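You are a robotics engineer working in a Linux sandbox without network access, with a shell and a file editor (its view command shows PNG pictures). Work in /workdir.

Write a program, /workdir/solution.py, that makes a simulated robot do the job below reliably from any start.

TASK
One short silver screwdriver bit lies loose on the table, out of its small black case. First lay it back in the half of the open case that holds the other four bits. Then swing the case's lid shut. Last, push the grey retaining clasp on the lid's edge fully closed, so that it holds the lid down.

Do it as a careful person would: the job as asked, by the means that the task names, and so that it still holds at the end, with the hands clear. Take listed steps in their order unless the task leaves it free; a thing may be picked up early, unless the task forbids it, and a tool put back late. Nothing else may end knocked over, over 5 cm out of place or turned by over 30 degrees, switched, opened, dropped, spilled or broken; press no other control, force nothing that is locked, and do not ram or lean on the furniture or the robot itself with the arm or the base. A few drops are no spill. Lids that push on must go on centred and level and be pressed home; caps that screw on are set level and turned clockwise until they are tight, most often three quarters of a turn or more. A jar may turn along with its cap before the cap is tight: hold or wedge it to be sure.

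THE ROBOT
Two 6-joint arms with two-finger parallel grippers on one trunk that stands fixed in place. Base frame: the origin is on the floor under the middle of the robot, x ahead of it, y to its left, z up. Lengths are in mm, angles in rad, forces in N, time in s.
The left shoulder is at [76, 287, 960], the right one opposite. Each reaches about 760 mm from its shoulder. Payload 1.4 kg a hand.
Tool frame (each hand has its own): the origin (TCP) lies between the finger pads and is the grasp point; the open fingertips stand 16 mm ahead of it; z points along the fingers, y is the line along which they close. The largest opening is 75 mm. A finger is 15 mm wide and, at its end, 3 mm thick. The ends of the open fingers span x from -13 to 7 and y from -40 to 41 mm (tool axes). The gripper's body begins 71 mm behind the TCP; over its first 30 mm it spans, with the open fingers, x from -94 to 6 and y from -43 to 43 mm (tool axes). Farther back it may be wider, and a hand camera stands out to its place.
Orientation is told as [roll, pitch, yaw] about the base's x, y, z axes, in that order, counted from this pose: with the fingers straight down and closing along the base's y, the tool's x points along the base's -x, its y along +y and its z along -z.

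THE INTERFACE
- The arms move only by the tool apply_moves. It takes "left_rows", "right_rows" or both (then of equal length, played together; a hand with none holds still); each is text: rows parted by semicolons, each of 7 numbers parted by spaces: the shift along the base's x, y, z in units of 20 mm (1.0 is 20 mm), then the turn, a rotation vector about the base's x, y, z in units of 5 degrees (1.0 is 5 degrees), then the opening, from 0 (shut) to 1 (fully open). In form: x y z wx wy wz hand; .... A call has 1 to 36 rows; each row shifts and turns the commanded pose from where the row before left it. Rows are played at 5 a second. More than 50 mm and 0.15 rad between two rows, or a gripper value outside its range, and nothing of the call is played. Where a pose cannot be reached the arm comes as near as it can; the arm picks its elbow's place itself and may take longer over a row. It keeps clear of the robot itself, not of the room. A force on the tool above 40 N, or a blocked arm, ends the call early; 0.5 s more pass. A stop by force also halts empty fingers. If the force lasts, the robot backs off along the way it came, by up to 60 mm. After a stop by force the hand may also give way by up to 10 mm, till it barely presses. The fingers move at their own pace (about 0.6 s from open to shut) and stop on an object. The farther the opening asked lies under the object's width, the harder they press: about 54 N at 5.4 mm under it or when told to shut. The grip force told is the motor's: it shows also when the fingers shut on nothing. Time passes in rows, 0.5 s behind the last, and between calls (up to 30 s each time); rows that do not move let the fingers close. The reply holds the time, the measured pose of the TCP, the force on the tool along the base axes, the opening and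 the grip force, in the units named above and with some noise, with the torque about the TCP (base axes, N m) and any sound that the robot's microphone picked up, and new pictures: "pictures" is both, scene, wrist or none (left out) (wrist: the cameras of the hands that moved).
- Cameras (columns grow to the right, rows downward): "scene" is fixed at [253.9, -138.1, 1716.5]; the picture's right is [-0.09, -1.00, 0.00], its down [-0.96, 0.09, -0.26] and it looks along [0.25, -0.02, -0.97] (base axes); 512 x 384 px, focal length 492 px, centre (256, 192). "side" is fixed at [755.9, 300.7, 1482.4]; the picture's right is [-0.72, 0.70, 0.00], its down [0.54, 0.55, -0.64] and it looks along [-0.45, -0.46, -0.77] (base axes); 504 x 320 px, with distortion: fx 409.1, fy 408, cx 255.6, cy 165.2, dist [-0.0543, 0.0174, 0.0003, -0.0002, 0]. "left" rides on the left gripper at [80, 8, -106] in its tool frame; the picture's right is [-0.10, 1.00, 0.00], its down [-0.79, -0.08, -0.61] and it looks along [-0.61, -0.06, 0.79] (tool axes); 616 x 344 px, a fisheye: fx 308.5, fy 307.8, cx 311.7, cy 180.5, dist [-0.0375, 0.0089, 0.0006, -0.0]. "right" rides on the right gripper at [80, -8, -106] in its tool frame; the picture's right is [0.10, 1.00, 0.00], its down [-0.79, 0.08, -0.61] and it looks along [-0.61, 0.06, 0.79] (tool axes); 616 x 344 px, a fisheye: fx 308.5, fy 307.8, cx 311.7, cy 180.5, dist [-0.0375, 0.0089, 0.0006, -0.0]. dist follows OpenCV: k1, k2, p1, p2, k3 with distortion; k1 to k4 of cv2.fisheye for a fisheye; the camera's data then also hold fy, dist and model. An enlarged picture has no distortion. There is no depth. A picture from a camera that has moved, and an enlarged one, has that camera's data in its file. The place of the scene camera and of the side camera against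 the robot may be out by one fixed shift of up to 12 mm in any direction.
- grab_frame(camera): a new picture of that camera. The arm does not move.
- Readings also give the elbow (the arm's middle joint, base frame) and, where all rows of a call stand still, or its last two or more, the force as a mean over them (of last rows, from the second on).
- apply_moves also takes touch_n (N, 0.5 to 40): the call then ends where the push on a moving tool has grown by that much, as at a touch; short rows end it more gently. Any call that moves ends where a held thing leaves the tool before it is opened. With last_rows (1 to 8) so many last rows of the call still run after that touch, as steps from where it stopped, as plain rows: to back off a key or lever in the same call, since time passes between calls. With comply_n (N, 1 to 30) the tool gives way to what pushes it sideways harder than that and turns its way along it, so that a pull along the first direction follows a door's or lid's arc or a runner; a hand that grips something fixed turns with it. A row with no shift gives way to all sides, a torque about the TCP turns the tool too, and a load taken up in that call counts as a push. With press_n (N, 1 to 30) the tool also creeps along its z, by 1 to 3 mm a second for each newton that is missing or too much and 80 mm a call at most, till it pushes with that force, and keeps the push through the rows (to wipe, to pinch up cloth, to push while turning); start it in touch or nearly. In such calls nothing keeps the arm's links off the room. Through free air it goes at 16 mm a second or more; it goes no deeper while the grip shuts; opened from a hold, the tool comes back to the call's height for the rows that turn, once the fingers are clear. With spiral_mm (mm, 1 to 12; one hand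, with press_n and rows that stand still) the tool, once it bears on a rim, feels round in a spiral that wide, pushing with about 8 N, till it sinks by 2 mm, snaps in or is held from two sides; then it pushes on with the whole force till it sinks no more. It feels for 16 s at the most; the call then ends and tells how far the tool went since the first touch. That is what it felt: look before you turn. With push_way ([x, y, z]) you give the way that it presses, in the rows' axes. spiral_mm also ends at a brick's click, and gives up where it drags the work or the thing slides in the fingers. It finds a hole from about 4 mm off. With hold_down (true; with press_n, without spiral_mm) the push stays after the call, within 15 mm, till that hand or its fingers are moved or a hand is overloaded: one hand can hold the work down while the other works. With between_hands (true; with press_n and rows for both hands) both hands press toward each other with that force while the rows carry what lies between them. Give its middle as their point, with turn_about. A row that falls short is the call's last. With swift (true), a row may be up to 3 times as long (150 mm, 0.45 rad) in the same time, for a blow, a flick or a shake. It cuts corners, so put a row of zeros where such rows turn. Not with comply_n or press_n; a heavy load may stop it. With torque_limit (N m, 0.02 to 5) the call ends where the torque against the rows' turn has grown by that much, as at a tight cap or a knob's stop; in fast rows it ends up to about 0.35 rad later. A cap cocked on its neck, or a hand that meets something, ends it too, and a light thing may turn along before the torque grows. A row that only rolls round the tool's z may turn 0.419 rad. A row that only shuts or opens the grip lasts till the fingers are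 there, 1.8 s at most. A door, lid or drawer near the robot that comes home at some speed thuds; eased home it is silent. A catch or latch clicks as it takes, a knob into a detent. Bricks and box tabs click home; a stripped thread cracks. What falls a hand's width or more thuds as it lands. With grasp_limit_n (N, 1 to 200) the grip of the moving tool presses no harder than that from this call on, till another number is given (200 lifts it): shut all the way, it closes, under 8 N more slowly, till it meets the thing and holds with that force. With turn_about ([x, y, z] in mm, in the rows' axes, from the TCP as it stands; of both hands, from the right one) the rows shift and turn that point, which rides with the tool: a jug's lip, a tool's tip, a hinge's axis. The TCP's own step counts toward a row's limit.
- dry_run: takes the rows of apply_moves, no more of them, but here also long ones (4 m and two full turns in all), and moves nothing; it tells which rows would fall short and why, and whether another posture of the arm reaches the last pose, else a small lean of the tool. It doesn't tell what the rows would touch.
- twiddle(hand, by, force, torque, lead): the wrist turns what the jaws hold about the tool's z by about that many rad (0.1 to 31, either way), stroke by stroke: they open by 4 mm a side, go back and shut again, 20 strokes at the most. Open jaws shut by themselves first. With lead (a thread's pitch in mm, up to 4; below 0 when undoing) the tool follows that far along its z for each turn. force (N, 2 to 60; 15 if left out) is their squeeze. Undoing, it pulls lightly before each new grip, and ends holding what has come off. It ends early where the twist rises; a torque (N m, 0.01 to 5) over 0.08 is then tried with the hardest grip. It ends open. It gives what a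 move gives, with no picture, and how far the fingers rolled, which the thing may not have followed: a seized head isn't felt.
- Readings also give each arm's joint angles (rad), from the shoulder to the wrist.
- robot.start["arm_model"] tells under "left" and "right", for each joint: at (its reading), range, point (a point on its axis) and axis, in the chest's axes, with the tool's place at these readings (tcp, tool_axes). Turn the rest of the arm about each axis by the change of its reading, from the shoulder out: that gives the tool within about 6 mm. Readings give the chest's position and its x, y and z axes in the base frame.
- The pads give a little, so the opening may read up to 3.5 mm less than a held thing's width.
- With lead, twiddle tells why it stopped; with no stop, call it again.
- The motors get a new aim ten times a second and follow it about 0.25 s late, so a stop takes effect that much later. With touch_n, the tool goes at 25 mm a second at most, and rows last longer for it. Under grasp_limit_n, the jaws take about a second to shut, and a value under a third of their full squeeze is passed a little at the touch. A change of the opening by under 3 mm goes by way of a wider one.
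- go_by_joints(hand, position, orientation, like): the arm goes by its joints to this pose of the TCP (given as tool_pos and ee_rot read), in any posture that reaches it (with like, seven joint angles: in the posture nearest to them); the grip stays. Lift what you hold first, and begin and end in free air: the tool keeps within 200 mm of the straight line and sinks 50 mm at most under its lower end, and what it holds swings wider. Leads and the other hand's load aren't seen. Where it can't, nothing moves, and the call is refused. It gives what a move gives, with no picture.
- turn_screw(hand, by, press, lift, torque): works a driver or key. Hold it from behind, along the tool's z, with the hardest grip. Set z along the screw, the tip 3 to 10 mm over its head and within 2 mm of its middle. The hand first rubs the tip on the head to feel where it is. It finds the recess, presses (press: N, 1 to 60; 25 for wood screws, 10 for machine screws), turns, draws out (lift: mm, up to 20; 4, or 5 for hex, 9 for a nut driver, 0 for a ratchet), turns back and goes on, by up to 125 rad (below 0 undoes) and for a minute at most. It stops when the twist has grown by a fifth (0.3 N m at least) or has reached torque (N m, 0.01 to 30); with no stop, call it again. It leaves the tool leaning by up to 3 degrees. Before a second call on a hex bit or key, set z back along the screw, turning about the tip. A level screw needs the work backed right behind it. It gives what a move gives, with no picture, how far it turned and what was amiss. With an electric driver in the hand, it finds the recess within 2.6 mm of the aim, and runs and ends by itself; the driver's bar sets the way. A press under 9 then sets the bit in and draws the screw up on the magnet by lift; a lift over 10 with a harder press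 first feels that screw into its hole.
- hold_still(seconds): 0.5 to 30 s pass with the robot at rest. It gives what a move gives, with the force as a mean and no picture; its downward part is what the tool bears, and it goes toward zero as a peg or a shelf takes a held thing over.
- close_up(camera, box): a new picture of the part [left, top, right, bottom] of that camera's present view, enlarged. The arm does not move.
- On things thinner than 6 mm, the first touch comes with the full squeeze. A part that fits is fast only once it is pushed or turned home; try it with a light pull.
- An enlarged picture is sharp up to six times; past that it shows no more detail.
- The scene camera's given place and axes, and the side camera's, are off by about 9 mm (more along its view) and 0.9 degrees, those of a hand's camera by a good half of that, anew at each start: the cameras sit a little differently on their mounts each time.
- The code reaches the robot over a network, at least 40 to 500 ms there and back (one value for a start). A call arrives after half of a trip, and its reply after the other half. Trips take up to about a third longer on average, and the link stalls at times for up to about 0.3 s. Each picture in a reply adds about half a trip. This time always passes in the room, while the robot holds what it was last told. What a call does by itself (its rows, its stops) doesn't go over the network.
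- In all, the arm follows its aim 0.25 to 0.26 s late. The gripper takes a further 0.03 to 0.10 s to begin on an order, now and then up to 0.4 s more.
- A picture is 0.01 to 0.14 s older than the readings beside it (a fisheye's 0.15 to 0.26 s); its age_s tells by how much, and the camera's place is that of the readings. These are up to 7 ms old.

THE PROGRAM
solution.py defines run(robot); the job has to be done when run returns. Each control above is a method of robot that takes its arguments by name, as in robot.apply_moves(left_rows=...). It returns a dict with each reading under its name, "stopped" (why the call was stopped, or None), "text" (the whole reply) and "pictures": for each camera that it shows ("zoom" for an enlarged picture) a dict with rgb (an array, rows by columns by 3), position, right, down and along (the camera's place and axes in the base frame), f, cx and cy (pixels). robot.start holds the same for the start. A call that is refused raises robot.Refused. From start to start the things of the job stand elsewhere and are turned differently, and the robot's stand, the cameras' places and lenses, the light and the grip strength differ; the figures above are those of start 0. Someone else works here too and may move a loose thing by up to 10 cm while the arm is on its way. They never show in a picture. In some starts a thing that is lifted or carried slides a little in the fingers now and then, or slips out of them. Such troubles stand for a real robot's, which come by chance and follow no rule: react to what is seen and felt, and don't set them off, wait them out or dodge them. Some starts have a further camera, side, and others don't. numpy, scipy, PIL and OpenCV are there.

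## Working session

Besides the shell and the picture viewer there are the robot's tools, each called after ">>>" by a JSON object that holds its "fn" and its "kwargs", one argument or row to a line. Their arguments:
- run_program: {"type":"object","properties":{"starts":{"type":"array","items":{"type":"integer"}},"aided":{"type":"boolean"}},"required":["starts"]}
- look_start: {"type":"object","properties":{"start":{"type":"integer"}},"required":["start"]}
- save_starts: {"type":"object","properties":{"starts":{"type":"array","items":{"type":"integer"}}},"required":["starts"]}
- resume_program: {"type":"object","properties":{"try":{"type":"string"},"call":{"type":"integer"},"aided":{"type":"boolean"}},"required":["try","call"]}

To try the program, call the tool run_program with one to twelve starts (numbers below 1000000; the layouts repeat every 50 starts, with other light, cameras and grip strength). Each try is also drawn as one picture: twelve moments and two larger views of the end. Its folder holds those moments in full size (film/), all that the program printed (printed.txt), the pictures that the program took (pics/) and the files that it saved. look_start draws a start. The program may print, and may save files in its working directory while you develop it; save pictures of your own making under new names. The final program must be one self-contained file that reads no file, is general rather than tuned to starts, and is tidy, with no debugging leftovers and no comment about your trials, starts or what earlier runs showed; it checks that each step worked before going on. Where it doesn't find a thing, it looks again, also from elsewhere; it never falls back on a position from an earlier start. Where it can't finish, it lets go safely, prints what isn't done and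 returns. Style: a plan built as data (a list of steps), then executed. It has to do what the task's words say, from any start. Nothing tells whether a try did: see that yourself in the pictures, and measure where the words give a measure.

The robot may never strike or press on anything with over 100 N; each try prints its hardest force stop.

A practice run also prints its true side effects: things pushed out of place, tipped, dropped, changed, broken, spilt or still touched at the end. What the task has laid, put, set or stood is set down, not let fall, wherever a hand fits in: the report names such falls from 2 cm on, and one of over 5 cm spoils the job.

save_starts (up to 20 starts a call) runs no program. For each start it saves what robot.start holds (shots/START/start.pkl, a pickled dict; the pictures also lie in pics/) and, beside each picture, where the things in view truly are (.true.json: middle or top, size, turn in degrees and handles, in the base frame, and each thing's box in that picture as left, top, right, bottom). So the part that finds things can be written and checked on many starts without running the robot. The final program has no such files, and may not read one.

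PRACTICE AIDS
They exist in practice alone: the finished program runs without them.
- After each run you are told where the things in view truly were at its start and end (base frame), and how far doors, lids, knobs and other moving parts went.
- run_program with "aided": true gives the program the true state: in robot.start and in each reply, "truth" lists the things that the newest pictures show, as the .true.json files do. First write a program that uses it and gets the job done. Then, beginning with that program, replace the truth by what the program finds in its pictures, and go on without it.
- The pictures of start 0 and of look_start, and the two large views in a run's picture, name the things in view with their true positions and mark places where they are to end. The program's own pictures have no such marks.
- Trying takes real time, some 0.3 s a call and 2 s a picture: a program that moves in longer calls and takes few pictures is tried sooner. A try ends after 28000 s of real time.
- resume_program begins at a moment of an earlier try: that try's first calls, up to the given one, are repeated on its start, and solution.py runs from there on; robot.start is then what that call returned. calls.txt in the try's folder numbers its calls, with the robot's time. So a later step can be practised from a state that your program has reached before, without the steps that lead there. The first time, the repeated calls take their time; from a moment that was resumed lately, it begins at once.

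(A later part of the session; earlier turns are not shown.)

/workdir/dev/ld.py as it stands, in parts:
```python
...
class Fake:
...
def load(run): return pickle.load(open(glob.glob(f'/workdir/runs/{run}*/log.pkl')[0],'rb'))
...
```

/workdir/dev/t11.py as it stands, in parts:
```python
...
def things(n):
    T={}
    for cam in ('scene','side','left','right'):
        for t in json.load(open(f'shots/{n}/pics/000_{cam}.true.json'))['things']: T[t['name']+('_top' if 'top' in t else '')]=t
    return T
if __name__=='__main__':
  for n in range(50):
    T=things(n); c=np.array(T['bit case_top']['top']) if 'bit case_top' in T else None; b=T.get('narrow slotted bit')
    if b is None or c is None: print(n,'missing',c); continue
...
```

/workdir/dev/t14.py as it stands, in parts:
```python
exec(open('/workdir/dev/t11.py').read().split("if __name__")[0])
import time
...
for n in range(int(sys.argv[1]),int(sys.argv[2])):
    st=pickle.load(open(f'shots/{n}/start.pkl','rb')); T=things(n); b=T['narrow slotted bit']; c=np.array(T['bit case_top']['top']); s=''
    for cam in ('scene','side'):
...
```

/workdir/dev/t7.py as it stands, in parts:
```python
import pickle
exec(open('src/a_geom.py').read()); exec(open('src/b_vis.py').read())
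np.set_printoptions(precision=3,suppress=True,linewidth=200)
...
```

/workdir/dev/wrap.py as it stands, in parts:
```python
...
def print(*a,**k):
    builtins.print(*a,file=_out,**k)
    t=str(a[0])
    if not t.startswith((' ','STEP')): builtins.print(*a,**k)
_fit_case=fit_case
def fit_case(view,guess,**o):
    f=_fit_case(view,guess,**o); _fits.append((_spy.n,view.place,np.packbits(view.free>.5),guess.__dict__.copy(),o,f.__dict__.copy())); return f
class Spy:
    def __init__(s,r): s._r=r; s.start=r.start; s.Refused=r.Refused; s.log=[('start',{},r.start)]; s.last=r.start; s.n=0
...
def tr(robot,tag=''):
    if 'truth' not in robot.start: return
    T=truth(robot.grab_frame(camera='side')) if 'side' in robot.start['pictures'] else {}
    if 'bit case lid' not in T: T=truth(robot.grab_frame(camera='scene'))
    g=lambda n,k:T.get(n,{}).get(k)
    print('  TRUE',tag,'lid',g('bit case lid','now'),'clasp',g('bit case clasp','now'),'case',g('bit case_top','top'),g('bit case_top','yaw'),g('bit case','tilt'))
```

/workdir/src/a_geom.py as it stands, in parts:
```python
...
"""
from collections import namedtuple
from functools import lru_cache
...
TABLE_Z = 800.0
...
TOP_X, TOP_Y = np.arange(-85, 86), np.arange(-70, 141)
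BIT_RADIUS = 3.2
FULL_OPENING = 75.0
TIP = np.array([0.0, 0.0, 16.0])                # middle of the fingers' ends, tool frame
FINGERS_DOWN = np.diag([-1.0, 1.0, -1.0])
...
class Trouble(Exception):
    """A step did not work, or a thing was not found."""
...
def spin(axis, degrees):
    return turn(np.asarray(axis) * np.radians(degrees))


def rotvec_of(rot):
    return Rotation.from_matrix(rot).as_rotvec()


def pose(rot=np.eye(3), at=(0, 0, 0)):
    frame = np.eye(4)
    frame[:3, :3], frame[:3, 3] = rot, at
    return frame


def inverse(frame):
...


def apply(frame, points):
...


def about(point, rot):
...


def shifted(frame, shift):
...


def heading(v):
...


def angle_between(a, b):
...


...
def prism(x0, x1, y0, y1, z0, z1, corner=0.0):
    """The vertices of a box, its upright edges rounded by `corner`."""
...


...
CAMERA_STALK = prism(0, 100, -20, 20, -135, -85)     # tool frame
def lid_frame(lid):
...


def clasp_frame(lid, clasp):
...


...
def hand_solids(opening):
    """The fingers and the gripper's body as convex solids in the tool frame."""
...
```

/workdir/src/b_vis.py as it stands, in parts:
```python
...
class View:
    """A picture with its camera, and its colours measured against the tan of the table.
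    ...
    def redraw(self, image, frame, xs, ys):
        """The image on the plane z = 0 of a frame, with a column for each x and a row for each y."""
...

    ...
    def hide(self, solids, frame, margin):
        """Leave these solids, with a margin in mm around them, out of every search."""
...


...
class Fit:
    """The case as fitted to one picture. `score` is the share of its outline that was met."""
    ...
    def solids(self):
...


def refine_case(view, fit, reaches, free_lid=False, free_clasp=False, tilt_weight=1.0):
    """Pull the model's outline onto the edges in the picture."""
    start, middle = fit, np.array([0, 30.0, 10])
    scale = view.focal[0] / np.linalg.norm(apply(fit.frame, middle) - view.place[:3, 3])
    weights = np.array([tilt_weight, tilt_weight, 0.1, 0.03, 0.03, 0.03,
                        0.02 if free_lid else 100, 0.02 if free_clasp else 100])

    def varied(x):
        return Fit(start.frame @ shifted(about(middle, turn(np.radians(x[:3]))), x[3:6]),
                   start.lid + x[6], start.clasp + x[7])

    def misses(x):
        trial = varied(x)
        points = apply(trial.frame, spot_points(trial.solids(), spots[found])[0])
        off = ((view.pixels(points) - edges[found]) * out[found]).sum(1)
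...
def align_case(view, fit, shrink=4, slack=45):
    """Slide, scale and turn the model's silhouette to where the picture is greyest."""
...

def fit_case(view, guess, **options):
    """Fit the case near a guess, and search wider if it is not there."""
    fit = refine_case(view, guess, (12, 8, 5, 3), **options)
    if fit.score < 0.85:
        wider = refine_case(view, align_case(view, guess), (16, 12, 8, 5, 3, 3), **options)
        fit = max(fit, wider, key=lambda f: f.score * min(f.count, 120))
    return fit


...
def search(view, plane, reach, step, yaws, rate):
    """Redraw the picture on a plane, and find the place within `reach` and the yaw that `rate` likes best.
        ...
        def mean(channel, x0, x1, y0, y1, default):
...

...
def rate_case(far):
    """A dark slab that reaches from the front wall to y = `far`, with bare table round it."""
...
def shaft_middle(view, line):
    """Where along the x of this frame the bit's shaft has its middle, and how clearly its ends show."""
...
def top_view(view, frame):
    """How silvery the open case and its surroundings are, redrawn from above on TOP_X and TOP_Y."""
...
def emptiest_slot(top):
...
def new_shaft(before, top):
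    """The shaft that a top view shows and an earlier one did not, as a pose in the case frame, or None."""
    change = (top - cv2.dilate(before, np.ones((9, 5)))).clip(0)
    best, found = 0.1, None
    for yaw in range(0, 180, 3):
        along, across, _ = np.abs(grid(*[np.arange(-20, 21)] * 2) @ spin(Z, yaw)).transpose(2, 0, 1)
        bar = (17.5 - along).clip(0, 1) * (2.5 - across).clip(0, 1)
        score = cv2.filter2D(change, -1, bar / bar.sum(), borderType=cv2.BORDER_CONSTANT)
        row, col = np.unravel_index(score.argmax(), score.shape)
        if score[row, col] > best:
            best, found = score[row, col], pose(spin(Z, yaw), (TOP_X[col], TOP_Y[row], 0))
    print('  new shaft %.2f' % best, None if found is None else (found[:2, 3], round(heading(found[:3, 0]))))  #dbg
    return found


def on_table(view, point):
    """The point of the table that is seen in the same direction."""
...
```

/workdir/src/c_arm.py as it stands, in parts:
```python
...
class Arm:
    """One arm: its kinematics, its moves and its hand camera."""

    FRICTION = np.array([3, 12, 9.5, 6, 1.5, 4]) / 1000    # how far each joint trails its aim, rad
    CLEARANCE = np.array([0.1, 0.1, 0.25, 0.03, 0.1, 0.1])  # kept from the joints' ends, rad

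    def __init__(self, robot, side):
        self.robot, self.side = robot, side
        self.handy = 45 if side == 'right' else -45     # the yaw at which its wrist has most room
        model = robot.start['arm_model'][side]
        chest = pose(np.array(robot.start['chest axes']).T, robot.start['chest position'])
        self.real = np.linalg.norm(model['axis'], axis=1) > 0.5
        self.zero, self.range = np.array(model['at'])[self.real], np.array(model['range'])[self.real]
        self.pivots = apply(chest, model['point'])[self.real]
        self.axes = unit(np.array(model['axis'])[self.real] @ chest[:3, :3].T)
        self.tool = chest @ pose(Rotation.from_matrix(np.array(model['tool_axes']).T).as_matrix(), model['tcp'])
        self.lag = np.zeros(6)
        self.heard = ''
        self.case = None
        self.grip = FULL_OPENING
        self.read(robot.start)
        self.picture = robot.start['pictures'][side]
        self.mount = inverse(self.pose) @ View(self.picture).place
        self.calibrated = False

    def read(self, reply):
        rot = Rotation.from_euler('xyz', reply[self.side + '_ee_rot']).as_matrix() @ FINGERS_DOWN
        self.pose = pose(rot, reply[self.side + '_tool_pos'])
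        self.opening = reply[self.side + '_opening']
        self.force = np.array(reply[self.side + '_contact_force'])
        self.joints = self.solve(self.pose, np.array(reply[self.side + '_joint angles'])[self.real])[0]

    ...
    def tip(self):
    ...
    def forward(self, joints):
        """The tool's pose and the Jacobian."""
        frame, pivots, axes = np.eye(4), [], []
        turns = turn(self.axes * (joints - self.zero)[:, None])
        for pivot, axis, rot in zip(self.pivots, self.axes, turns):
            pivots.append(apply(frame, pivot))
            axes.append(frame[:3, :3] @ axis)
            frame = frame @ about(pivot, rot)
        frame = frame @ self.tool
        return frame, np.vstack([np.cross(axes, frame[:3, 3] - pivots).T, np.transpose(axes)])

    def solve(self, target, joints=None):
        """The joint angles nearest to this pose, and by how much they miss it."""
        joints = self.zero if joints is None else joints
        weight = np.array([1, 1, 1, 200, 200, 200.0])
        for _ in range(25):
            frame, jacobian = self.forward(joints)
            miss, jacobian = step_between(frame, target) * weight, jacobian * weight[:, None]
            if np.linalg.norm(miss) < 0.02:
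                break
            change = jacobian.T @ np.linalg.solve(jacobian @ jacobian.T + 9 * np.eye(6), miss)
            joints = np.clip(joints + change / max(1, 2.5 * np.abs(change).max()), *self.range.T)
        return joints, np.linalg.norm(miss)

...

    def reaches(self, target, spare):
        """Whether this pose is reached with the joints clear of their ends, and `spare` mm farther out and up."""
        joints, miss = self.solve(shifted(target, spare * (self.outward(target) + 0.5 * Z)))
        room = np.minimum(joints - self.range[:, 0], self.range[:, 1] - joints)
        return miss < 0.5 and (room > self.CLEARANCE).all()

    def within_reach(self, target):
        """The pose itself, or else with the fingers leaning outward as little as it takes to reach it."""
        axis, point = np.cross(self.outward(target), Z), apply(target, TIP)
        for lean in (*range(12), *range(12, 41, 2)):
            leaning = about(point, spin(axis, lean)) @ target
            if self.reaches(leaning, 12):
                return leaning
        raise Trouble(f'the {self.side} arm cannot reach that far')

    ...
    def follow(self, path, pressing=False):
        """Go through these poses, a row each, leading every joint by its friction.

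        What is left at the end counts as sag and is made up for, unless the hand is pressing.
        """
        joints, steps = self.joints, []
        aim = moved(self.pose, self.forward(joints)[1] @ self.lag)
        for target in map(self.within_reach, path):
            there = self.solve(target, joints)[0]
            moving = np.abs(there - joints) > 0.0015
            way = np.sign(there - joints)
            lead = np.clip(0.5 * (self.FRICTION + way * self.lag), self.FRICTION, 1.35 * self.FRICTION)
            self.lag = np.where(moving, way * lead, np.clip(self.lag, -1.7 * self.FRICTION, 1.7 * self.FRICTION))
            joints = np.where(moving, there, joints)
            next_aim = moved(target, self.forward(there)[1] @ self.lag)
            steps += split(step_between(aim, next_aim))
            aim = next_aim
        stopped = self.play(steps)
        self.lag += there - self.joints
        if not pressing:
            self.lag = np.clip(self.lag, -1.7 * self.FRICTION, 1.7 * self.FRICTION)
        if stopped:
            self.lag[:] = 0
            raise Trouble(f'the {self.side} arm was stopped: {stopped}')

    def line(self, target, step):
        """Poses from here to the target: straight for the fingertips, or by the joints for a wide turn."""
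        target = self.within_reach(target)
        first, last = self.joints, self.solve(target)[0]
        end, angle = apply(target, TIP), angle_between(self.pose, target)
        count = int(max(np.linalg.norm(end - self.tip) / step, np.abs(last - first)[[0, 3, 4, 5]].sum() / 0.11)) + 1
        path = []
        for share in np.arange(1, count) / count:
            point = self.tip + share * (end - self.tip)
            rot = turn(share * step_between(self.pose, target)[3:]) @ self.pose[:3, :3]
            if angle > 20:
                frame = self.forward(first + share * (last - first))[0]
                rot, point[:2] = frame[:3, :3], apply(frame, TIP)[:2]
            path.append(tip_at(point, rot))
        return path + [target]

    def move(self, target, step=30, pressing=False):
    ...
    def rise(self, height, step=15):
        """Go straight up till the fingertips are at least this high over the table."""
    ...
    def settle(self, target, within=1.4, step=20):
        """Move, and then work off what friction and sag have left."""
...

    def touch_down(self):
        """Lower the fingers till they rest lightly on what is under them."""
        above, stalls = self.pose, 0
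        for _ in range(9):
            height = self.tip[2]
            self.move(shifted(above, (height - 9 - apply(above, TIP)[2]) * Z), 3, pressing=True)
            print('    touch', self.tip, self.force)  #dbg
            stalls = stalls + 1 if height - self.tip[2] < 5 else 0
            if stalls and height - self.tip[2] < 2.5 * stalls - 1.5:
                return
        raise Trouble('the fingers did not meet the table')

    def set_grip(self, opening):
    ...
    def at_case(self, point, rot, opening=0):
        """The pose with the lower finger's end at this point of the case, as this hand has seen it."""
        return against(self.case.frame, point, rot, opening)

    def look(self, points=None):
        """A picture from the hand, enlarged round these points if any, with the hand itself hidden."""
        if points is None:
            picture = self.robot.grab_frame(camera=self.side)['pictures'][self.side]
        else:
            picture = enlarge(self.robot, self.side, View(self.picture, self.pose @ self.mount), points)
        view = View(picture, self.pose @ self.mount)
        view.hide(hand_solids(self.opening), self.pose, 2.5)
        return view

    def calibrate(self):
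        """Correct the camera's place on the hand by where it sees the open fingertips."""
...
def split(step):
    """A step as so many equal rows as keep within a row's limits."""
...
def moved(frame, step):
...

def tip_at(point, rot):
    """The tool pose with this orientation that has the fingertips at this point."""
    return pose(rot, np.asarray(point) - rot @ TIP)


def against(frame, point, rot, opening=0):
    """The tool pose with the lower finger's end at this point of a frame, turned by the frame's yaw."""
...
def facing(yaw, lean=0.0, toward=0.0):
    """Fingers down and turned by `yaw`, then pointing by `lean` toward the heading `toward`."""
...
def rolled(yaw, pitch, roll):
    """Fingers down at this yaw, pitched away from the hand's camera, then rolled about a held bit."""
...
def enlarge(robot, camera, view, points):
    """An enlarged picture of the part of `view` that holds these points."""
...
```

```bash
cd /workdir; python3 - <<'EOF'
import re
p='src/c_arm.py'; s=open(p).read()
def rep(a,b):
    global s
    assert s.count(a)==1,(s.count(a),a); s=s.replace(a,b)
rep('''    CLEARANCE = np.array([0.1, 0.1, 0.25, 0.03, 0.1, 0.1])  # kept from the joints' ends, rad
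''','''    ROOMY = 22, np.array([0.2, 0.1, 0.25, 0.03, 0.2, 0.2])  # reach (mm) and joint travel (rad) that plans leave
    TIGHT = 12, np.array([0.05, 0.05, 0.25, 0.03, 0.05, 0.05])  # and that moves leave
''')
rep('''        self.lag = np.zeros(6)
        self.heard = ''
        self.case = None
''','''        self.lag = np.zeros(6)      # the joints' aims less their readings
        self.skew = np.eye(3)       # the hand's true orientation against the one that is read
        self.heard = ''
        self.case = None            # where this arm's readings put the case
''')
rep('''        self.pose = pose(rot, reply[self.side + '_tool_pos'])
''','''        self.pose = skewed(pose(rot, reply[self.side + '_tool_pos']), self.skew)
''')
rep('''        """The tool's pose and the Jacobian."""''','''        """The tool's pose as it would be read, and the Jacobian."""''')
rep('''        joints = self.zero if joints is None else joints
''','''        joints, target = self.zero if joints is None else joints, skewed(target, self.skew.T)
''')
rep('''    def reaches(self, target, spare):
        """Whether this pose is reached with the joints clear of their ends, and `spare` mm farther out and up."""
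''','''    def reaches(self, target, margins=ROOMY):
        """Whether this pose is reached with some reach to spare and the joints clear of their ends."""
        spare, clearance = margins
''')
rep("(room > self.CLEARANCE).all()","(room > clearance).all()")
rep("self.reaches(leaning, 12)","self.reaches(leaning, self.TIGHT)")
rep("aim = moved(self.pose, self.forward(joints)[1] @ self.lag)","aim = moved(skewed(self.pose, self.skew.T), self.forward(joints)[1] @ self.lag)")
rep("next_aim = moved(target, self.forward(there)[1] @ self.lag)","next_aim = moved(skewed(target, self.skew.T), self.forward(there)[1] @ self.lag)")
rep("frame = self.forward(first + share * (last - first))[0]","frame = skewed(self.forward(first + share * (last - first))[0], self.skew)")
rep('''    def touch_down(self):
        """Lower the fingers till they rest lightly on what is under them."""
        above, stalls = self.pose, 0
        for _ in range(9):
            height = self.tip[2]
''','''    def touch_down(self, expected):
        """Lower the fingers till they rest lightly on what is under them, at about the expected height."""
        above, stalls = self.pose, 0
        for _ in range(10):
            height = self.tip[2]
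            if height < expected - 16:
                break
''')
rep('''        raise Trouble('the fingers did not meet the table')''','''        raise Trouble(f'the {self.side} fingers met nothing under them')''')
rep('''    def look(self, points=None):
        """A picture from the hand''','''    def adopt(self, fit):
        """Take over a fit of the case. The case lies flat, so its tilt in the fit is the hand's own skew."""
        twist = about(self.tip, self.case.frame[:3, :3] @ fit.frame[:3, :3].T)
        if angle_between(twist, pose(self.skew.T)) > 10:
            raise Trouble(f'the {self.side} hand sees the case turned')
        self.case = Fit(twist @ fit.frame, fit.lid, fit.clasp)
        self.pose, self.skew = twist @ self.pose, twist[:3, :3] @ self.skew

    def look(self, points=None):
        """A picture from the hand''')
rep('''def tip_at(point, rot):''','''def skewed(frame, rot):
    """A tool pose turned about its fingertips."""
    return about(apply(frame, TIP), rot) @ frame


def tip_at(point, rot):''')
rep('''        return against(self.case.frame, point, rot, opening)
''','''        rot = self.case.frame[:3, :3] @ rot
        return tip_at(apply(self.case.frame, point) + rot[:, 1] * np.sign(rot[2, 1]) * opening / 2, rot)
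''')
s=re.sub(r'def against\(.*?\n\n\n','',s,flags=re.S)
open(p,'w').write(s)

p='src/b_vis.py'; s=open(p).read()
rep("best, found = 0.1, None","best, found = 0.15, None")
open(p,'w').write(s)
p='src/a_geom.py'; s=open(p).read()
rep("from collections import namedtuple","from collections import Counter, namedtuple")
rep("BIT_RADIUS = 3.2\n","BIT_RADIUS = 3.2\nSHAFT_TO_MIDDLE = 8.0                           # from the middle of the silver shaft to that of the bit\n")
open(p,'w').write(s)
EOF
cat > src/d_job.py <<'EOF'

# ---------------------------------------------------------------- the job

class Job:
    """What is known of the scene, and the actions that the plan is made of."""

    PARKING = {'left': [(380, 370, 890), (380, 300, 890), (350, 430, 900), (370, 240, 890)],
               'right': [(370, -410, 890), (380, -330, 890), (360, -470, 890), (360, -250, 890)]}
    LOOKOUTS = [('right', (330, -270, 960)), ('right', (330, -80, 960)), ('left', (330, 120, 960))]
    STANDING = 112              # the angle at about which the hinge's friction can hold the lid

    def __init__(self, robot):
        self.robot = robot
        self.arms = {side: Arm(robot, side) for side in ('left', 'right')}
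        self.fixed = {name: View(robot.start['pictures'][name])
                      for name in ('scene', 'side') if name in robot.start['pictures']}
        self.case = None            # as the last wide look showed it
        self.case_seen = False      # whether the last search for it found it
        self.bias = np.zeros(3)     # from there to where the hands find it
        self.first_top = None       # the open case from above, before anything was moved
        self.slot = None            # x of the empty slot
        self.shaft = None           # a shaft that has since appeared in or by the case, in the case frame
        self.bit = None             # the loose bit: origin in its middle, x toward its dark tip
        self.picker = None          # the arm that carries it
        self.pitch = self.lay_rot = None
        self.taken_at = None        # the pose in which that arm took it, for as long as it is held
        self.overhang = 0.0         # of the held bit's middle, from the fingers toward the hand's camera
        self.tipward = 1            # 1 if its dark tip points toward that camera, else -1
        self.latched = False

    # ---- looking from afar

    def look(self, camera, points=None):
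        if camera in self.arms:
            return self.arms[camera].look(points)
        if points is None:
            view = View(self.robot.grab_frame(camera=camera)['pictures'][camera])
        else:
            view = View(enlarge(self.robot, camera, self.fixed[camera], points))
        for arm in self.arms.values():
            view.hide(hand_solids(arm.opening) + [CAMERA_STALK], arm.pose, 22)
        return view

    def survey(self, finds):
        """Try one camera after another: the fixed ones, then the hands' from above the table."""
        if any(map(finds, self.fixed)):
            return True
        for side, point in self.LOOKOUTS:
            self.arms[side].move(tip_at(point, facing(0)))
            found = finds(side) or finds('scene')
            self.park(self.arms[side])
            if found:
                return True
        return False

    def find_case(self):
        self.case_seen = False
        self.case_seen = self.survey(self.shows_case)
        if not self.case_seen:
            raise Trouble('the case was not found')

    def shows_case(self, camera):
        """Look for the case where it last was, and then all over the table."""
        if self.case and self.examine_case(camera, self.case.frame, 0.85):
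            return True
        shapes = [(102, 11, range(0, 360, 10))]         # far edge, height, yaws to try
        if self.case:
            shapes.append((35, 22, heading(self.case.frame[:3, 0]) + np.arange(-60, 61, 10)))
        view = self.look(camera)
        guesses = [(*search(view, pose(at=(480, 0, TABLE_Z + height)), 330, 3, yaws, rate_case(far)), height)
                   for far, height, yaws in shapes]
        print('  case', camera, [round(float(g[0]), 2) for g in guesses])  #dbg
        return any(score > 0.3 and self.examine_case(camera, shifted(frame, -height * Z), 0.6)
                   for score, frame, height in sorted(guesses, key=lambda guess: -guess[0]))

    def examine_case(self, camera, frame, least_score):
        """Whether an enlarged picture shows the case about here; if so, note its state."""
        view = self.look(camera, apply(frame, prism(-85, 85, -85, 150, 0, 45)))
        states = [(0, 0), (180, 0), (180, 85), (self.STANDING, 0)] if self.case else [(0, 0)]
        fit = best_fit(view, [Fit(frame, *state) for state in states])
        print('  fit %.2f %d lid %d clasp %.0f' % (fit.score, fit.count, fit.lid, fit.clasp), fit.frame[:3, 3], 'yaw %.0f' % heading(fit.frame[:3, 0]))  #dbg
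        if fit.score < least_score or abs(fit.frame[2, 3] - TABLE_Z) > 50:
            return False
        self.case = Fit(pose(spin(Z, heading(fit.frame[:3, 0])), on_table(view, fit.frame[:3, 3])), fit.lid, fit.clasp)
        for arm in self.arms.values():
            arm.case = Fit(shifted(self.case.frame, self.bias), fit.lid, fit.clasp)
        if fit.lid < 20:
            top = top_view(view, fit.frame)
            if self.first_top is None:
                self.first_top, self.slot = top, emptiest_slot(top)
            self.shaft = new_shaft(self.first_top, top)
        return True

    def shows_bit(self, camera):
        plane = pose(at=(440, -100, TABLE_Z + BIT_RADIUS))
        score, bit = search(self.look(camera), plane, 380, 1.5, range(0, 360, 10), rate_bit)
        print('  bit', camera, '%.2f' % score, bit[:3, 3], heading(bit[:3, 0]))  #dbg
        self.bit = shifted(bit, self.bias * (camera == 'scene'))
        return score > 0.3

    def bit_is_astray(self):
        """Whether the bit has come to lie on the case or hard by it."""
        return self.shaft is not None and abs(self.shaft[0, 3]) < 72 and -56 < self.shaft[1, 3] < 132

    def find_bit(self):
        if self.bit_is_astray():
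            self.bit = self.arms['right'].case.frame @ self.shaft
        elif not self.survey(self.shows_bit):
            raise Trouble('the loose bit was not found')

    # ---- looking from close by

    def see_case(self, arm, margin=0, lids=None):
        """Fit the case in this hand's picture; with `lids`, from each of these guesses at the lid's angle."""
        guesses = [Fit(arm.case.frame, lid, arm.case.clasp) for lid in lids or [arm.case.lid]]
        corners = np.concatenate([solid for guess in guesses for solid in guess.solids()])
        low, high = corners.min(0) - 20 - margin, corners.max(0) + 20 + margin
        view = arm.look(apply(arm.case.frame, prism(low[0], high[0], low[1], high[1], 0, high[2] - margin)))
        for other in self.arms.values():
            if other is not arm and np.linalg.norm(other.tip - arm.tip) < 200:
                view.hide(hand_solids(other.opening), arm.case.frame @ inverse(other.case.frame) @ other.pose, 6)
        fit = best_fit(view, guesses)
        print('  %s sees %.2f %d lid %.0f clasp %.0f tip' % (arm.side, fit.score, fit.count, fit.lid, fit.clasp), apply(inverse(fit.frame), arm.tip), 'skew', np.degrees(rotvec_of(arm.case.frame[:3, :3] @ fit.frame[:3, :3].T @ arm.skew)))  #dbg
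        if fit.score < 0.5 or fit.count < 50:
            raise Trouble(f'the {arm.side} hand does not see the case where it should be')
        arm.adopt(fit)
        bias = (arm.case.frame[:3, 3] - self.case.frame[:3, 3]) * (1, 1, 0)
        if np.linalg.norm(bias) < 50:
            self.bias = bias

    def approach(self, arm, point, rot, opening=0):
        """Come to a place well clear of the case, and find the case from there."""
        for margin in (35, 15, 15, 15):
            arm.move(arm.at_case(point, rot, opening))
            self.see_case(arm, margin)
            if arm.miss(arm.at_case(point, rot, opening)) < 12:
                return
        raise Trouble(f'the {arm.side} hand does not get a steady view of the case')

    def aim(self, arm, point, rot, within, opening=0, step=20):
        """Bring the hand to a point of the case, looking till it is there."""
        for _ in range(5):
            arm.settle(arm.at_case(point, rot, opening), step=step)
            self.see_case(arm)
            miss = arm.miss(arm.at_case(point, rot, opening))
            if miss < within:
                return
        if miss > 2 * within:
            raise Trouble(f'the {arm.side} hand does not come to rest at its place')

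    def see_bit(self, floor, reach):
        """Find the bit within `reach` of where it was. `floor` is the table's height as this arm reads it."""
        plane = pose(self.bit[:3, :3], (*self.bit[:2, 3], floor + 5))
        half = max(reach + 10, 48)
        view = self.picker.look(apply(plane, prism(-half, half, -half, half, 0, 0)))
        if reach > 25:
            score, plane = search(view, plane, reach, 1, range(0, 360, 8), rate_bit)
            print('  hand finds bit %.2f' % score)  #dbg
            if score < 0.3:
                raise Trouble('the hand does not see the bit where it should be')
        score, plane = search(view, plane, min(reach, 18), 0.5, np.arange(-12, 13, 1.5), rate_bar)
        middle, clearness = shaft_middle(view, plane)
        print('  hand sees bit %.2f' % score, apply(inverse(self.picker.pose), plane[:3, 3]), '%.1f shaft %.1f (%.2f)' % (heading(plane[:3, 0]), middle, clearness))  #dbg
        if score < 0.28:
            raise Trouble('the hand has lost sight of the bit')
        if clearness > 0.15 and abs(middle + SHAFT_TO_MIDDLE) < 8:
            plane = plane @ pose(at=(middle + SHAFT_TO_MIDDLE) * X)
        self.bit = shifted(plane, (BIT_RADIUS - 5) * Z)

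    def check_hold(self):
        print('  hold', self.picker.opening)  #dbg
        if not 3 < self.picker.opening < 8:
            raise Trouble('the bit is not between the fingers')

    def see_held_bit(self, over_table=False):
        """Measure how far the bit overhangs the fingers. Its dark tip shows only over the table."""
        self.check_hold()
        level = self.picker.pose[:3, :3] @ rolled(0, self.pitch, 0).T @ spin(Z, 180)
        line = pose(level, self.picker.tip + level[:, 2] * (2 * BIT_RADIUS - 5 * np.sin(np.radians(self.pitch))))
        view = self.picker.look(apply(line, prism(-45, 45, -25, 25, 0, 0)))
        middle, clearness = shaft_middle(view, line)
        beyond = view.redraw(view.warm, line, middle + np.arange(21, 30), [-0.5, 0, 0.5]).mean()
        print('  held: prior %.1f %d shaft %.1f (%.2f) beyond %.2f' % (self.overhang, self.tipward, middle, clearness, beyond))  #dbg
        if clearness > 0.15:
            if over_table:
                self.tipward = 1 if beyond < 0.5 else -1
            self.overhang = middle + SHAFT_TO_MIDDLE * self.tipward

    # ---- getting ready

    def park(self, arm):
        """Draw the fingers back the way they point, and take the hand up and out of the cameras' way."""
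        parked = tip_at(self.PARKING[arm.side][0], facing(0, 10))
        if arm.miss(parked) > 20:
            if arm.tip[2] < TABLE_Z + 60:
                arm.move(shifted(arm.pose, -30 * arm.pose[:3, 2]), 10)
            arm.rise(70)
            arm.grip = 55
            arm.move(parked)

    def clear_hands(self):
        for arm in self.arms.values():
            self.park(arm)

    def calibrate_hands(self):
        for arm in self.arms.values():
            for point in self.PARKING[arm.side]:
                if not arm.calibrated:
                    arm.grip = 55
                    arm.move(tip_at(point, facing(0, 10)))
                    arm.calibrate()
            if not arm.calibrated:
                raise Trouble(f'the {arm.side} camera does not show its fingertips')

    def is_ready(self):
        return self.case_seen and all(arm.calibrated for arm in self.arms.values())

    # ---- the bit

    def grasp(self, arm, pitch, rolls=range(0, 31, 5)):
        """The most upright pose in which this arm can take the bit by its shaft, or None."""
        point = apply(self.bit, (0 if self.bit_is_astray() else -4, 0, -BIT_RADIUS))
        yaws = sorted(heading(self.bit[:3, 0]) + np.array([-180, 0, 180]), key=lambda yaw: abs(yaw - arm.handy))[:2]
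        for roll, yaw, sign in product(rolls, yaws, (1, -1)):
            target = tip_at(point, rolled(yaw, pitch, sign * roll))
            if arm.reaches(target):
                return target
        return None

    def choose_grasp(self):
        """Choose the arm and the lean of its hand so that it reaches both the bit and the empty slot."""
        leans = sorted(product((0, 10, 20, 30), range(0, 31, 5), range(0, 36, 5)), key=lambda v: np.dot(v, (1, 2, 1.2)))
        for side in ('right', 'left') if self.bit[1, 3] < 100 else ('left', 'right'):
            arm = self.arms[side]
            takes = lru_cache(lambda pitch, roll: self.grasp(arm, pitch, [roll]) is not None)
            lays = lru_cache(lambda *lean: arm.reaches(arm.at_case((self.slot, 0, 15), rolled(*lean))))
            for (pitch, pick_roll, lay_roll), yaw, sign in product(leans, (90, -90), (1, -1)):
                if takes(pitch, pick_roll) and lays(yaw, pitch, sign * lay_roll):
                    self.picker, self.pitch, self.lay_rot = arm, pitch, rolled(yaw, pitch, sign * lay_roll)
                    print('  plan', side, pitch, pick_roll, sign * lay_roll, yaw)  #dbg
                    return
        raise Trouble('no arm reaches both the bit and the case')

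    def visit_slot(self):
        """See with the empty hand where the slot is, so that the bit can be carried there low."""
        self.picker.grip = 20
        self.approach(self.picker, (self.slot, 0, 55), self.lay_rot)

    def over_bit(self, height):
        target = self.grasp(self.picker, self.pitch)
        if target is None:
            self.choose_grasp_anew()
            target = self.grasp(self.picker, self.pitch)
        return shifted(target, height * Z)

    def choose_grasp_anew(self):
        arm = self.picker
        self.choose_grasp()
        if self.picker is not arm:
            raise Trouble('the bit now lies nearer to the other arm')

    def straddle_on_table(self):
        """Set the open fingers down on the table on both sides of the bit."""
        arm = self.picker
        floor = self.bit[2, 3] = arm.case.frame[2, 3]
        arm.move(self.over_bit(65))
        self.see_bit(floor, 110)
        self.choose_grasp_anew()
        arm.settle(self.over_bit(50), within=3)
        arm.settle(self.over_bit(26), within=2)
        self.see_bit(floor, 18)
        arm.settle(self.over_bit(24))
        for _ in range(4):
            arm.touch_down(floor)
            floor = arm.tip[2] - 0.3 - 5.5 * np.sin(np.radians(self.pitch))
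            self.see_bit(floor, 14)
            along, across, _ = apply(inverse(self.bit), arm.tip)
            askew = np.degrees(np.arcsin(arm.pose[:3, 1] @ self.bit[:3, 0]))
            print('  at bit', along, across, askew, 'floor', floor, arm.case.frame[2, 3])  #dbg
            if -12 < along < 2 and abs(across) < 4 and abs(askew) < 7:
                return
            arm.move(shifted(arm.pose, 12 * Z), 6)
            arm.settle(self.over_bit(12))
        raise Trouble('the fingers did not come to stand round the bit')

    def straddle_on_case(self):
        """Set the nearly shut fingers down on both sides of a bit that lies on the case or hard by it."""
        arm = self.picker
        self.bit = arm.case.frame @ self.shaft
        rot = arm.case.frame[:3, :3].T @ self.over_bit(0)[:3, :3]
        arm.grip = 13
        self.approach(arm, self.shaft[:3, 3] + 55 * Z, rot)
        self.aim(arm, self.shaft[:3, 3] + 24 * Z, rot, 2, step=10)
        self.bit = arm.case.frame @ self.shaft
        arm.touch_down(self.bit[2, 3])

    def pick_bit(self):
        arm = self.picker
        if self.bit_is_astray():
            self.straddle_on_case()
        else:
            self.straddle_on_table()
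        self.tipward = np.sign(arm.pose[:3, 0] @ self.bit[:3, 0])
        self.overhang = -apply(inverse(self.bit), arm.tip)[0] * self.tipward
        self.taken_at = arm.pose
        arm.set_grip(0)
        self.check_hold()
        arm.move(shifted(arm.pose, 32 * Z), 5)
        self.check_hold()

    def over_slot(self, height):
        """The place of the fingertips that has the held bit over the middle of the slot."""
        return self.slot, -self.overhang * np.sign(self.lay_rot[1, 0]), height

    def lay_bit(self):
        arm = self.picker
        arm.move(arm.at_case((np.copysign(90, self.slot), 0, 34), self.lay_rot), 20)
        self.see_held_bit(over_table=True)
        self.see_case(arm)
        arm.settle(arm.at_case(self.over_slot(32), self.lay_rot), within=3)
        self.aim(arm, self.over_slot(24), self.lay_rot, 2.5, step=8)
        self.see_held_bit()
        for _ in range(3):
            overhang = self.overhang
            self.aim(arm, self.over_slot(12.5), self.lay_rot, 2.0, step=4)
            self.see_held_bit()
            if abs(self.overhang - overhang) < 2:
                break
        self.release(11)

    def release(self, opening):
        self.picker.set_grip(opening)
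        self.taken_at = None
        self.picker.move(shifted(self.picker.pose, 45 * Z), 6)

    def let_go(self):
        """Put a bit that is still held back where it was taken."""
        if self.taken_at is None:
            return
        arm, place = self.picker, apply(self.taken_at, TIP)
        if arm.opening > 3 and np.linalg.norm(arm.tip - place) > 8:
            arm.move(shifted(arm.pose, max(0, place[2] + 32 - arm.tip[2]) * Z), 6)
            arm.settle(shifted(self.taken_at, 32 * Z), within=3)
            arm.settle(shifted(self.taken_at, 2 * Z), step=5)
        self.release(max(13, arm.opening + 6))

    def bit_is_in(self):
        """Whether the new shaft lies along the ribs, in the empty slot or in a compartment at the side."""
        if self.shaft is None:
            return False
        x, y = self.shaft[:2, 3]
        return abs(self.shaft[0, 0]) < 0.25 and abs(y) < 15 and (abs(x - self.slot) < 7 or 37 < abs(x) < 50)

    # ---- the lid

    def sides(self):
        """The arm on the hinge's side of the case, and the one on the catch's side."""
        return [self.arms[side] for side in ('left', 'right')[::1 if self.case.frame[1, 1] > 0 else -1]]

    def slant(self, arm, toward, lean, points, opening=0):
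        """An orientation, leaning about toward this heading of the case, that reaches these points of it."""
        for swing, side in product((0, 5, -5, 10, -10, 15, -15, 20, -20, 25, -25, 30, -30), (90, -90)):
            rot = facing(toward + swing + side, lean, toward + swing)
            if all(arm.reaches(arm.at_case(point, rot, opening)) for point in points):
                print('  slant', arm.side, swing)  #dbg
                return rot
        raise Trouble(f'the {arm.side} arm cannot reach round the case')

    def swing_lid(self):
        """One hand lifts the lid by the clasp and tips it onto the other, which lowers it."""
        lifter, catcher = self.sides()
        lowering = [apply(lid_frame(angle), (20, 114, 17)) for angle in np.arange(140, 173, 3)]
        landing = np.linspace((20, -44, 27), (20, -48, 5), 32)
        rot = self.slant(catcher, 90, 50, [lowering[0], landing[-1]])
        catcher.grip = 0
        self.approach(catcher, lowering[0] + (0, -20, 5), rot)
        self.aim(catcher, lowering[0], rot, 3)
        self.tip_lid(lifter, catcher)
        catcher.follow([catcher.at_case(point, rot) for point in lowering])
        catcher.follow([catcher.at_case(point, rot) for point in landing])
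        catcher.move(catcher.at_case((20, -70, 14), rot), 3)
        tr(self.robot, 'lowered')  #dbg

    def tip_lid(self, arm, catcher):
        """Raise the lid with the lower finger behind the clasp, in stages, till it leans on the catcher."""
        def behind_clasp(angle):
            return apply(clasp_frame(angle, np.clip(arm.case.clasp, 0, 30)), (-23, 112 + angle / 64, 11))

        rot = self.slant(arm, -90, 50, [behind_clasp(angle) for angle in range(0, 136, 15)], 40)
        arm.grip = 40
        self.approach(arm, (-23, 140, 50), rot, 40)
        angle = max(0, arm.case.lid - 25)
        self.aim(arm, behind_clasp(angle) if angle else (-23, 135, 9), rot, 2.5, 40)
        if not angle:
            arm.move(arm.at_case((-23, 112, 8), rot, 40), 6)
        for stage in (50, 85, 108, 128, 135):
            if stage <= angle:
                continue
            angles = np.linspace(angle, stage, int((stage - angle) / (4.5 if stage < 100 else 2.5)) + 2)[1:]
            arm.follow([arm.at_case(behind_clasp(angle), rot, 40) for angle in angles])
            tr(self.robot, 'stage %d' % stage)  #dbg
            angle = stage
            if stage >= 128 and self.lid_angle(catcher, (112, 124, 136)) > 126:
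                return
            self.lid_angle(arm, (stage - 3,))
        raise Trouble('the lid did not tip over')

    def lid_angle(self, arm, guesses):
        """The lid's angle as this hand sees it, or NaN where its picture does not tell."""
        try:
            self.see_case(arm, lids=guesses)
        except Trouble:
            return np.nan
        return arm.case.lid

    def lid_is_down(self):
        return self.case.lid > 160

    # ---- the clasp

    def hold_lid(self):
        arm = self.sides()[0]
        arm.grip = 0
        rot = self.slant(arm, -90, 45, [(5, 10, 35), (5, 30, 70)])
        self.approach(arm, (5, 30, 70), rot)
        arm.settle(arm.at_case((5, 10, 46), rot), 3)
        arm.touch_down(arm.case.frame[2, 3] + 35)

    def push_clasp(self):
        """The shut fingertips swing the clasp down and in, beside the catch, till it clicks."""
        arm = self.sides()[1]
        arm.grip = 0
        rot = self.slant(arm, 90, 45, [(22, -30, 5), (10, -75, 55)])
        self.approach(arm, (10, -75, 55), rot)
        self.aim(arm, (22, -49, 29), rot, 2.5)
        self.lid_angle(arm, (178,)); arm.case.lid = 180  #dbg
        arm.heard = ''
        arc = [apply(clasp_frame(180, angle), (22, 118, 13.5)) for angle in range(0, 91, 10)]
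        arm.follow([arm.at_case(point, rot) for point in arc], pressing=True)
        for y in (-33, -30, -27, -24):
            if 'click' not in arm.heard:
                tr(self.robot, 'no click yet %s' % apply(inverse(arm.case.frame), arm.tip))  #dbg
                arm.move(arm.at_case((22, y, 7), rot), 2, pressing=True)
        self.latched = 'click' in arm.heard
        arm.move(arm.at_case((22, -60, 14), rot), 8)
        arm.move(arm.at_case((10, -75, 45), rot))
        arm.case.clasp = 85
        self.see_case(arm)
        tr(self.robot, 'pushed')  #dbg
        self.latched |= arm.case.clasp > 86

    def clasp_is_closed(self):
        return self.latched and self.case.clasp > 60


Step = namedtuple('Step', 'goal actions done tries')

PLAN = [
    Step('find the case', [Job.calibrate_hands], Job.is_ready, 4),
    Step('lay the bit in the case',
         [Job.find_bit, Job.choose_grasp, Job.visit_slot, Job.pick_bit, Job.lay_bit], Job.bit_is_in, 7),
    Step('swing the lid shut', [Job.swing_lid], Job.lid_is_down, 4),
    Step('push the clasp closed', [Job.hold_lid, Job.push_clasp], Job.clasp_is_closed, 4),
]
REVIEW = [Job.let_go, Job.clear_hands, Job.find_case]       # follows every try of a step


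def attempt(job, goal, actions):
    """Do these actions in turn; tells whether all of them went through."""
    try:
        for action in actions:
            action(job)
    except (Trouble, job.robot.Refused) as trouble:
        print(f'{goal}: {trouble}')
        return False
    return True


def run(robot):
    job, tries = Job(robot), Counter()
    while True:
        number = next((n for n, step in enumerate(PLAN) if not step.done(job)), None)
        if number is None:
            print('Done: the bit is in the case, the lid is shut and the clasp is closed.')
            return
        step = PLAN[number]
        if tries[number] == step.tries:
            print('Not done:', '; '.join(step.goal for step in PLAN[number:]))
            return
        tries[number] += 1
        print('STEP', step.goal)  #dbg
        attempt(job, step.goal, step.actions)
        if not any(attempt(job, step.goal, REVIEW) for _ in range(2)):
            job.case_seen = False
EOF
python3 - <<'EOF'
p='/workdir/src/b_vis.py'; s=open(p).read()
def rep(a,b):
    global s
    assert s.count(a)==1,(s.count(a),a); s=s.replace(a,b)
rep("def refine_case(view, fit, reaches, free_lid=False, free_clasp=False, tilt_weight=1.0):\n    \"\"\"Pull the model's outline onto the edges in the picture.\"\"\"",
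    "def refine_case(view, fit, reaches):\n    \"\"\"Pull the model's outline onto the edges in the picture. A lid that lies open or shut stays so.\"\"\"")
rep('''    weights = np.array([tilt_weight, tilt_weight, 0.1, 0.03, 0.03, 0.03,
                        0.02 if free_lid else 100, 0.02 if free_clasp else 100])
''','''    free = np.array([1, 1, 1, 1, 1, 1, fit.lid not in (0, 180), 1])
    weights = np.array([1, 1, 0.1, 0.03, 0.03, 0.03, 0.02, 0.02])
''')
rep("start.lid + x[6], start.clasp + x[7])","start.lid + x[6] * free_lid, start.clasp + x[7])")
rep("    free = np.array([1, 1, 1, 1, 1, 1, fit.lid not in (0, 180), 1])\n","    free_lid = fit.lid not in (0, 180)\n")
rep('''def fit_case(view, guess, **options):
    """Fit the case near a guess, and search wider if it is not there."""
    fit = refine_case(view, guess, (12, 8, 5, 3), **options)
    if fit.score < 0.85:
        wider = refine_case(view, align_case(view, guess), (16, 12, 8, 5, 3, 3), **options)
        fit = max(fit, wider, key=lambda f: f.score * min(f.count, 120))
    return fit
''','''def best_fit(view, guesses):
    """Fit the case near each guess, and search wider if it is near none."""
    def merit(fit):
        return fit.score * min(fit.count, 120)

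    fits = [refine_case(view, guess, (12, 8, 5, 3)) for guess in guesses]
    if max(fits, key=merit).score < 0.85:
        fits += [refine_case(view, align_case(view, guess), (16, 12, 8, 5, 3, 3)) for guess in guesses]
    return max(fits, key=merit)
''')
open(p,'w').write(s)
p='/workdir/dev/wrap.py'; s=open(p).read()
rep('''_fit_case=fit_case
def fit_case(view,guess,**o):
    f=_fit_case(view,guess,**o); _fits.append((_spy.n,view.place,np.packbits(view.free>.5),guess.__dict__.copy(),o,f.__dict__.copy())); return f
''','''_best_fit=best_fit
def best_fit(view,guesses):
    f=_best_fit(view,guesses); _fits.append((_spy.n,view.place,np.packbits(view.free>.5),guesses[0].__dict__.copy(),[(g.lid,g.clasp) for g in guesses],f.__dict__.copy())); return f
''')
open(p,'w').write(s)
EOF
cat > dev/t18.py <<'EOF'
exec(open('/workdir/dev/t11.py').read().split("if __name__")[0])
import time,io,contextlib
for n in range(int(sys.argv[1]),int(sys.argv[2])):
    st=pickle.load(open(f'shots/{n}/start.pkl','rb')); T=things(n); b=T['narrow slotted bit']; c=np.array(T['bit case_top']['top'])-[0,0,3]
    J=Job(Fake(st)); J.case=Fit(pose(at=c),0,0); J.slot=-30; J.bit=pose(spin(Z,b['yaw']),b['centre'])
    for a in J.arms.values(): a.case=J.case
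    t=time.time(); o=io.StringIO()
    with contextlib.redirect_stdout(o):
      try:
        J.choose_grasp(); L,R=J.sides(); J.slant(R,90,50,[apply(lid_frame(140),(20,114,17)),(20,-48,5)]); J.slant(L,-90,50,[apply(lid_frame(a),(-23,113,11)) for a in range(0,136,15)],40); J.slant(L,-90,45,[(5,10,35),(5,30,70)]); J.slant(R,90,45,[(22,-30,5),(10,-75,55)])
      except Trouble as e: print('TROUBLE',e)
    print(n,c[:2],b['centre'][:2],b['yaw'],o.getvalue().replace('\n','').replace('slant',''),'%.1f'%(time.time()-t))
EOF
./mk.sh && (python3 dev/t18.py 0 25 > /tmp/a & python3 dev/t18.py 25 50 > /tmp/b; wait; cat /tmp/a /tmp/b)
```

```text
0 [550.   0.] [567.0, -169.0] -10.0   plan right 20 0 -10 90   right -15   left 10   left 15   right -15 0.8
1 [500.  50.] [497.0, -23.0] -121.0   plan right 20 0 -5 90   right -5   left 0   left 0   right -5 0.4
2 [550.   0.] [471.0, -227.0] 137.0   plan right 10 0 -15 90   right -15   left 10   left 15   right -15 0.9
3 [500.  50.] [519.0, -207.0] -56.0   plan right 20 0 -5 90   right -5   left 0   left 0   right -5 0.3
4 [500.   0.] [518.0, -181.0] 147.0   plan right 10 0 -5 90   right 0   left 0   left 0   right 0 0.1
5 [500.  50.] [399.0, -45.0] -53.0   plan right 20 0 -5 90   right -5   left 0   left 0   right -5 0.2
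6 [450.  50.] [330.0, -171.0] 178.0   plan right 10 0 -5 90   right 0   left 0   left 0   right 0 0.1
7 [450. -50.] [410.0, -292.0] -160.0   plan right 0 0 0 90   right 0   left 0   left 0   right 0 0.0
8 [500.   0.] [444.0, -60.0] -16.0   plan right 10 0 -5 90   right 0   left 0   left 0   right 0 0.1
9 [500.  50.] [524.0, -110.0] 23.0   plan right 20 0 -5 90   right -5   left 0   left 0   right -5 0.3
10 [550. -50.] [403.0, -123.0] -112.0   plan right 0 0 -15 90   right -15   left 10   left 15   right -15 0.6
11 [500.   0.] [423.0, -214.0] -95.0   plan right 10 0 -5 90   right 0   left 0   left 0   right 0 0.1
12 [550.   0.] [409.0, -113.0] 28.0   plan right 10 0 -15 90   right -15   left 10   left 15   right -15 0.7
13 [500.  50.] [486.0, -42.0] -49.0   plan right 20 0 -5 90   right -5   left 0   left 0   right -5 0.5
14 [500.  50.] [353.0, -114.0] -147.0   plan right 20 0 -5 90   right -5   left 0   left 0   right -5 0.4
15 [450. -50.] [428.0, -325.0] -50.0   plan right 0 0 0 90   right 0   left 0   left 0   right 0 0.1
16 [450.   0.] [287.0, -63.0] -166.0   plan right 0 0 0 90   right 0   left 0   left 0   right 0 0.1
17 [450. -50.] [331.0, -110.0] -125.0   plan right 0 0 0 90   right 0   left 0   left 0   right 0 0.0
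18 [450.  50.] [320.0, -51.0] 165.0   plan right 10 0 -5 90   right 0   left 0   left 0   right 0 0.2
19 [450.  50.] [309.0, -118.0] 71.0   plan right 10 0 -5 90   right 0   left 0   left 0   right 0 0.2
20 [450. -50.] [384.0, -191.0] 91.0   plan right 0 0 0 90   right 0   left 0   left 0   right 0 0.1
21 [450.  50.] [352.0, 12.0] 98.0   plan right 10 0 -5 90   right 0   left 0   left 0   right 0 0.2
22 [500. -50.] [444.0, -216.0] -40.0   plan right 0 0 -5 90   right 0   left 0   left 0   right 0 0.1
23 [550. -50.] [430.0, -175.0] -80.0   plan right 0 0 -15 90   right -15   left 10   left 15   right -15 0.5
24 [500.  50.] [454.0, -128.0] -45.0   plan right 20 0 -5 90   right -5   left 0   left 0   right -5 0.4
25 [500.   0.] [403.0, -125.0] 14.0   plan right 10 0 -5 90   right 0   left 0   left 0   right 0 0.2
26 [550.   0.] [416.0, -121.0] -49.0   plan right 10 0 -15 90   right -15   left 10   left 15   right -15 0.6
27 [500.  50.] [332.0, -43.0] 166.0   plan right 20 0 -5 90   right -5   left 0   left 0   right -5 0.3
28 [550. -50.] [533.0, -184.0] -42.0   plan right 10 0 -10 90   right -15   left 10   left 15   right -15 0.4
29 [500.  50.] [382.0, 40.0] -155.0   plan right 20 0 -5 90   right -5   left 0   left 0   right -5 0.2
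30 [450.   0.] [372.0, -164.0] 139.0   plan right 0 0 0 90   right 0   left 0   left 0   right 0 0.0
31 [500. -50.] [484.0, -243.0] -128.0   plan right 0 0 -5 90   right 0   left 0   left 0   right 0 0.1
32 [550.  50.] [426.0, -7.0] 77.0   plan right 20 0 -15 90   right -20   left 5   left 10   right -20 0.6
33 [500.   0.] [400.0, -166.0] 154.0   plan right 10 0 -5 90   right 0   left 0   left 0   right 0 0.1
34 [450.   0.] [365.0, -116.0] 123.0   plan right 0 0 0 90   right 0   left 0   left 0   right 0 0.0
35 [500.   0.] [470.0, -222.0] -32.0   plan right 10 0 -5 90   right 0   left 0   left 0   right 0 0.1
36 [500. -50.] [420.0, -208.0] 103.0   plan right 0 0 -5 90   right 0   left 0   left 0   right 0 0.0
37 [500.   0.] [382.0, -117.0] -119.0   plan right 10 0 -5 90   right 0   left 0   left 0   right 0 0.1
38 [500.   0.] [520.0, -235.0] 59.0   plan right 10 0 -5 90   right 0   left 0   left 0   right 0 0.1
39 [500.  50.] [414.0, -162.0] 111.0   plan right 20 0 -5 90   right -5   left 0   left 0   right -5 0.3
40 [550.   0.] [472.0, -75.0] 115.0   plan right 10 0 -15 90   right -15   left 10   left 15   right -15 0.6
41 [500.   0.] [527.0, -146.0] 154.0   plan right 10 0 -5 90   right 0   left 0   left 0   right 0 0.1
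42 [550.   0.] [485.0, -197.0] -101.0   plan right 10 0 -15 90   right -15   left 10   left 15   right -15 0.7
43 [500.   0.] [405.0, -20.0] -30.0   plan right 10 0 -5 90   right 0   left 0   left 0   right 0 0.1
44 [500. -50.] [419.0, -116.0] -59.0   plan right 0 0 -5 90   right 0   left 0   left 0   right 0 0.1
45 [500.   0.] [388.0, -133.0] 85.0   plan right 10 0 -5 90   right 0   left 0   left 0   right 0 0.2
46 [500.  50.] [400.0, -31.0] 116.0   plan right 20 0 -5 90   right -5   left 0   left 0   right -5 0.3
47 [500. -50.] [396.0, -174.0] -34.0   plan right 0 0 -5 90   right 0   left 0   left 0   right 0 0.1
48 [500.   0.] [470.0, -110.0] -166.0   plan right 10 0 -5 90   right 0   left 0   left 0   right 0 0.2
49 [550.   0.] [569.0, -161.0] -159.0   plan right 20 0 -10 90   right -15   left 10   left 15   right -15 0.6
```

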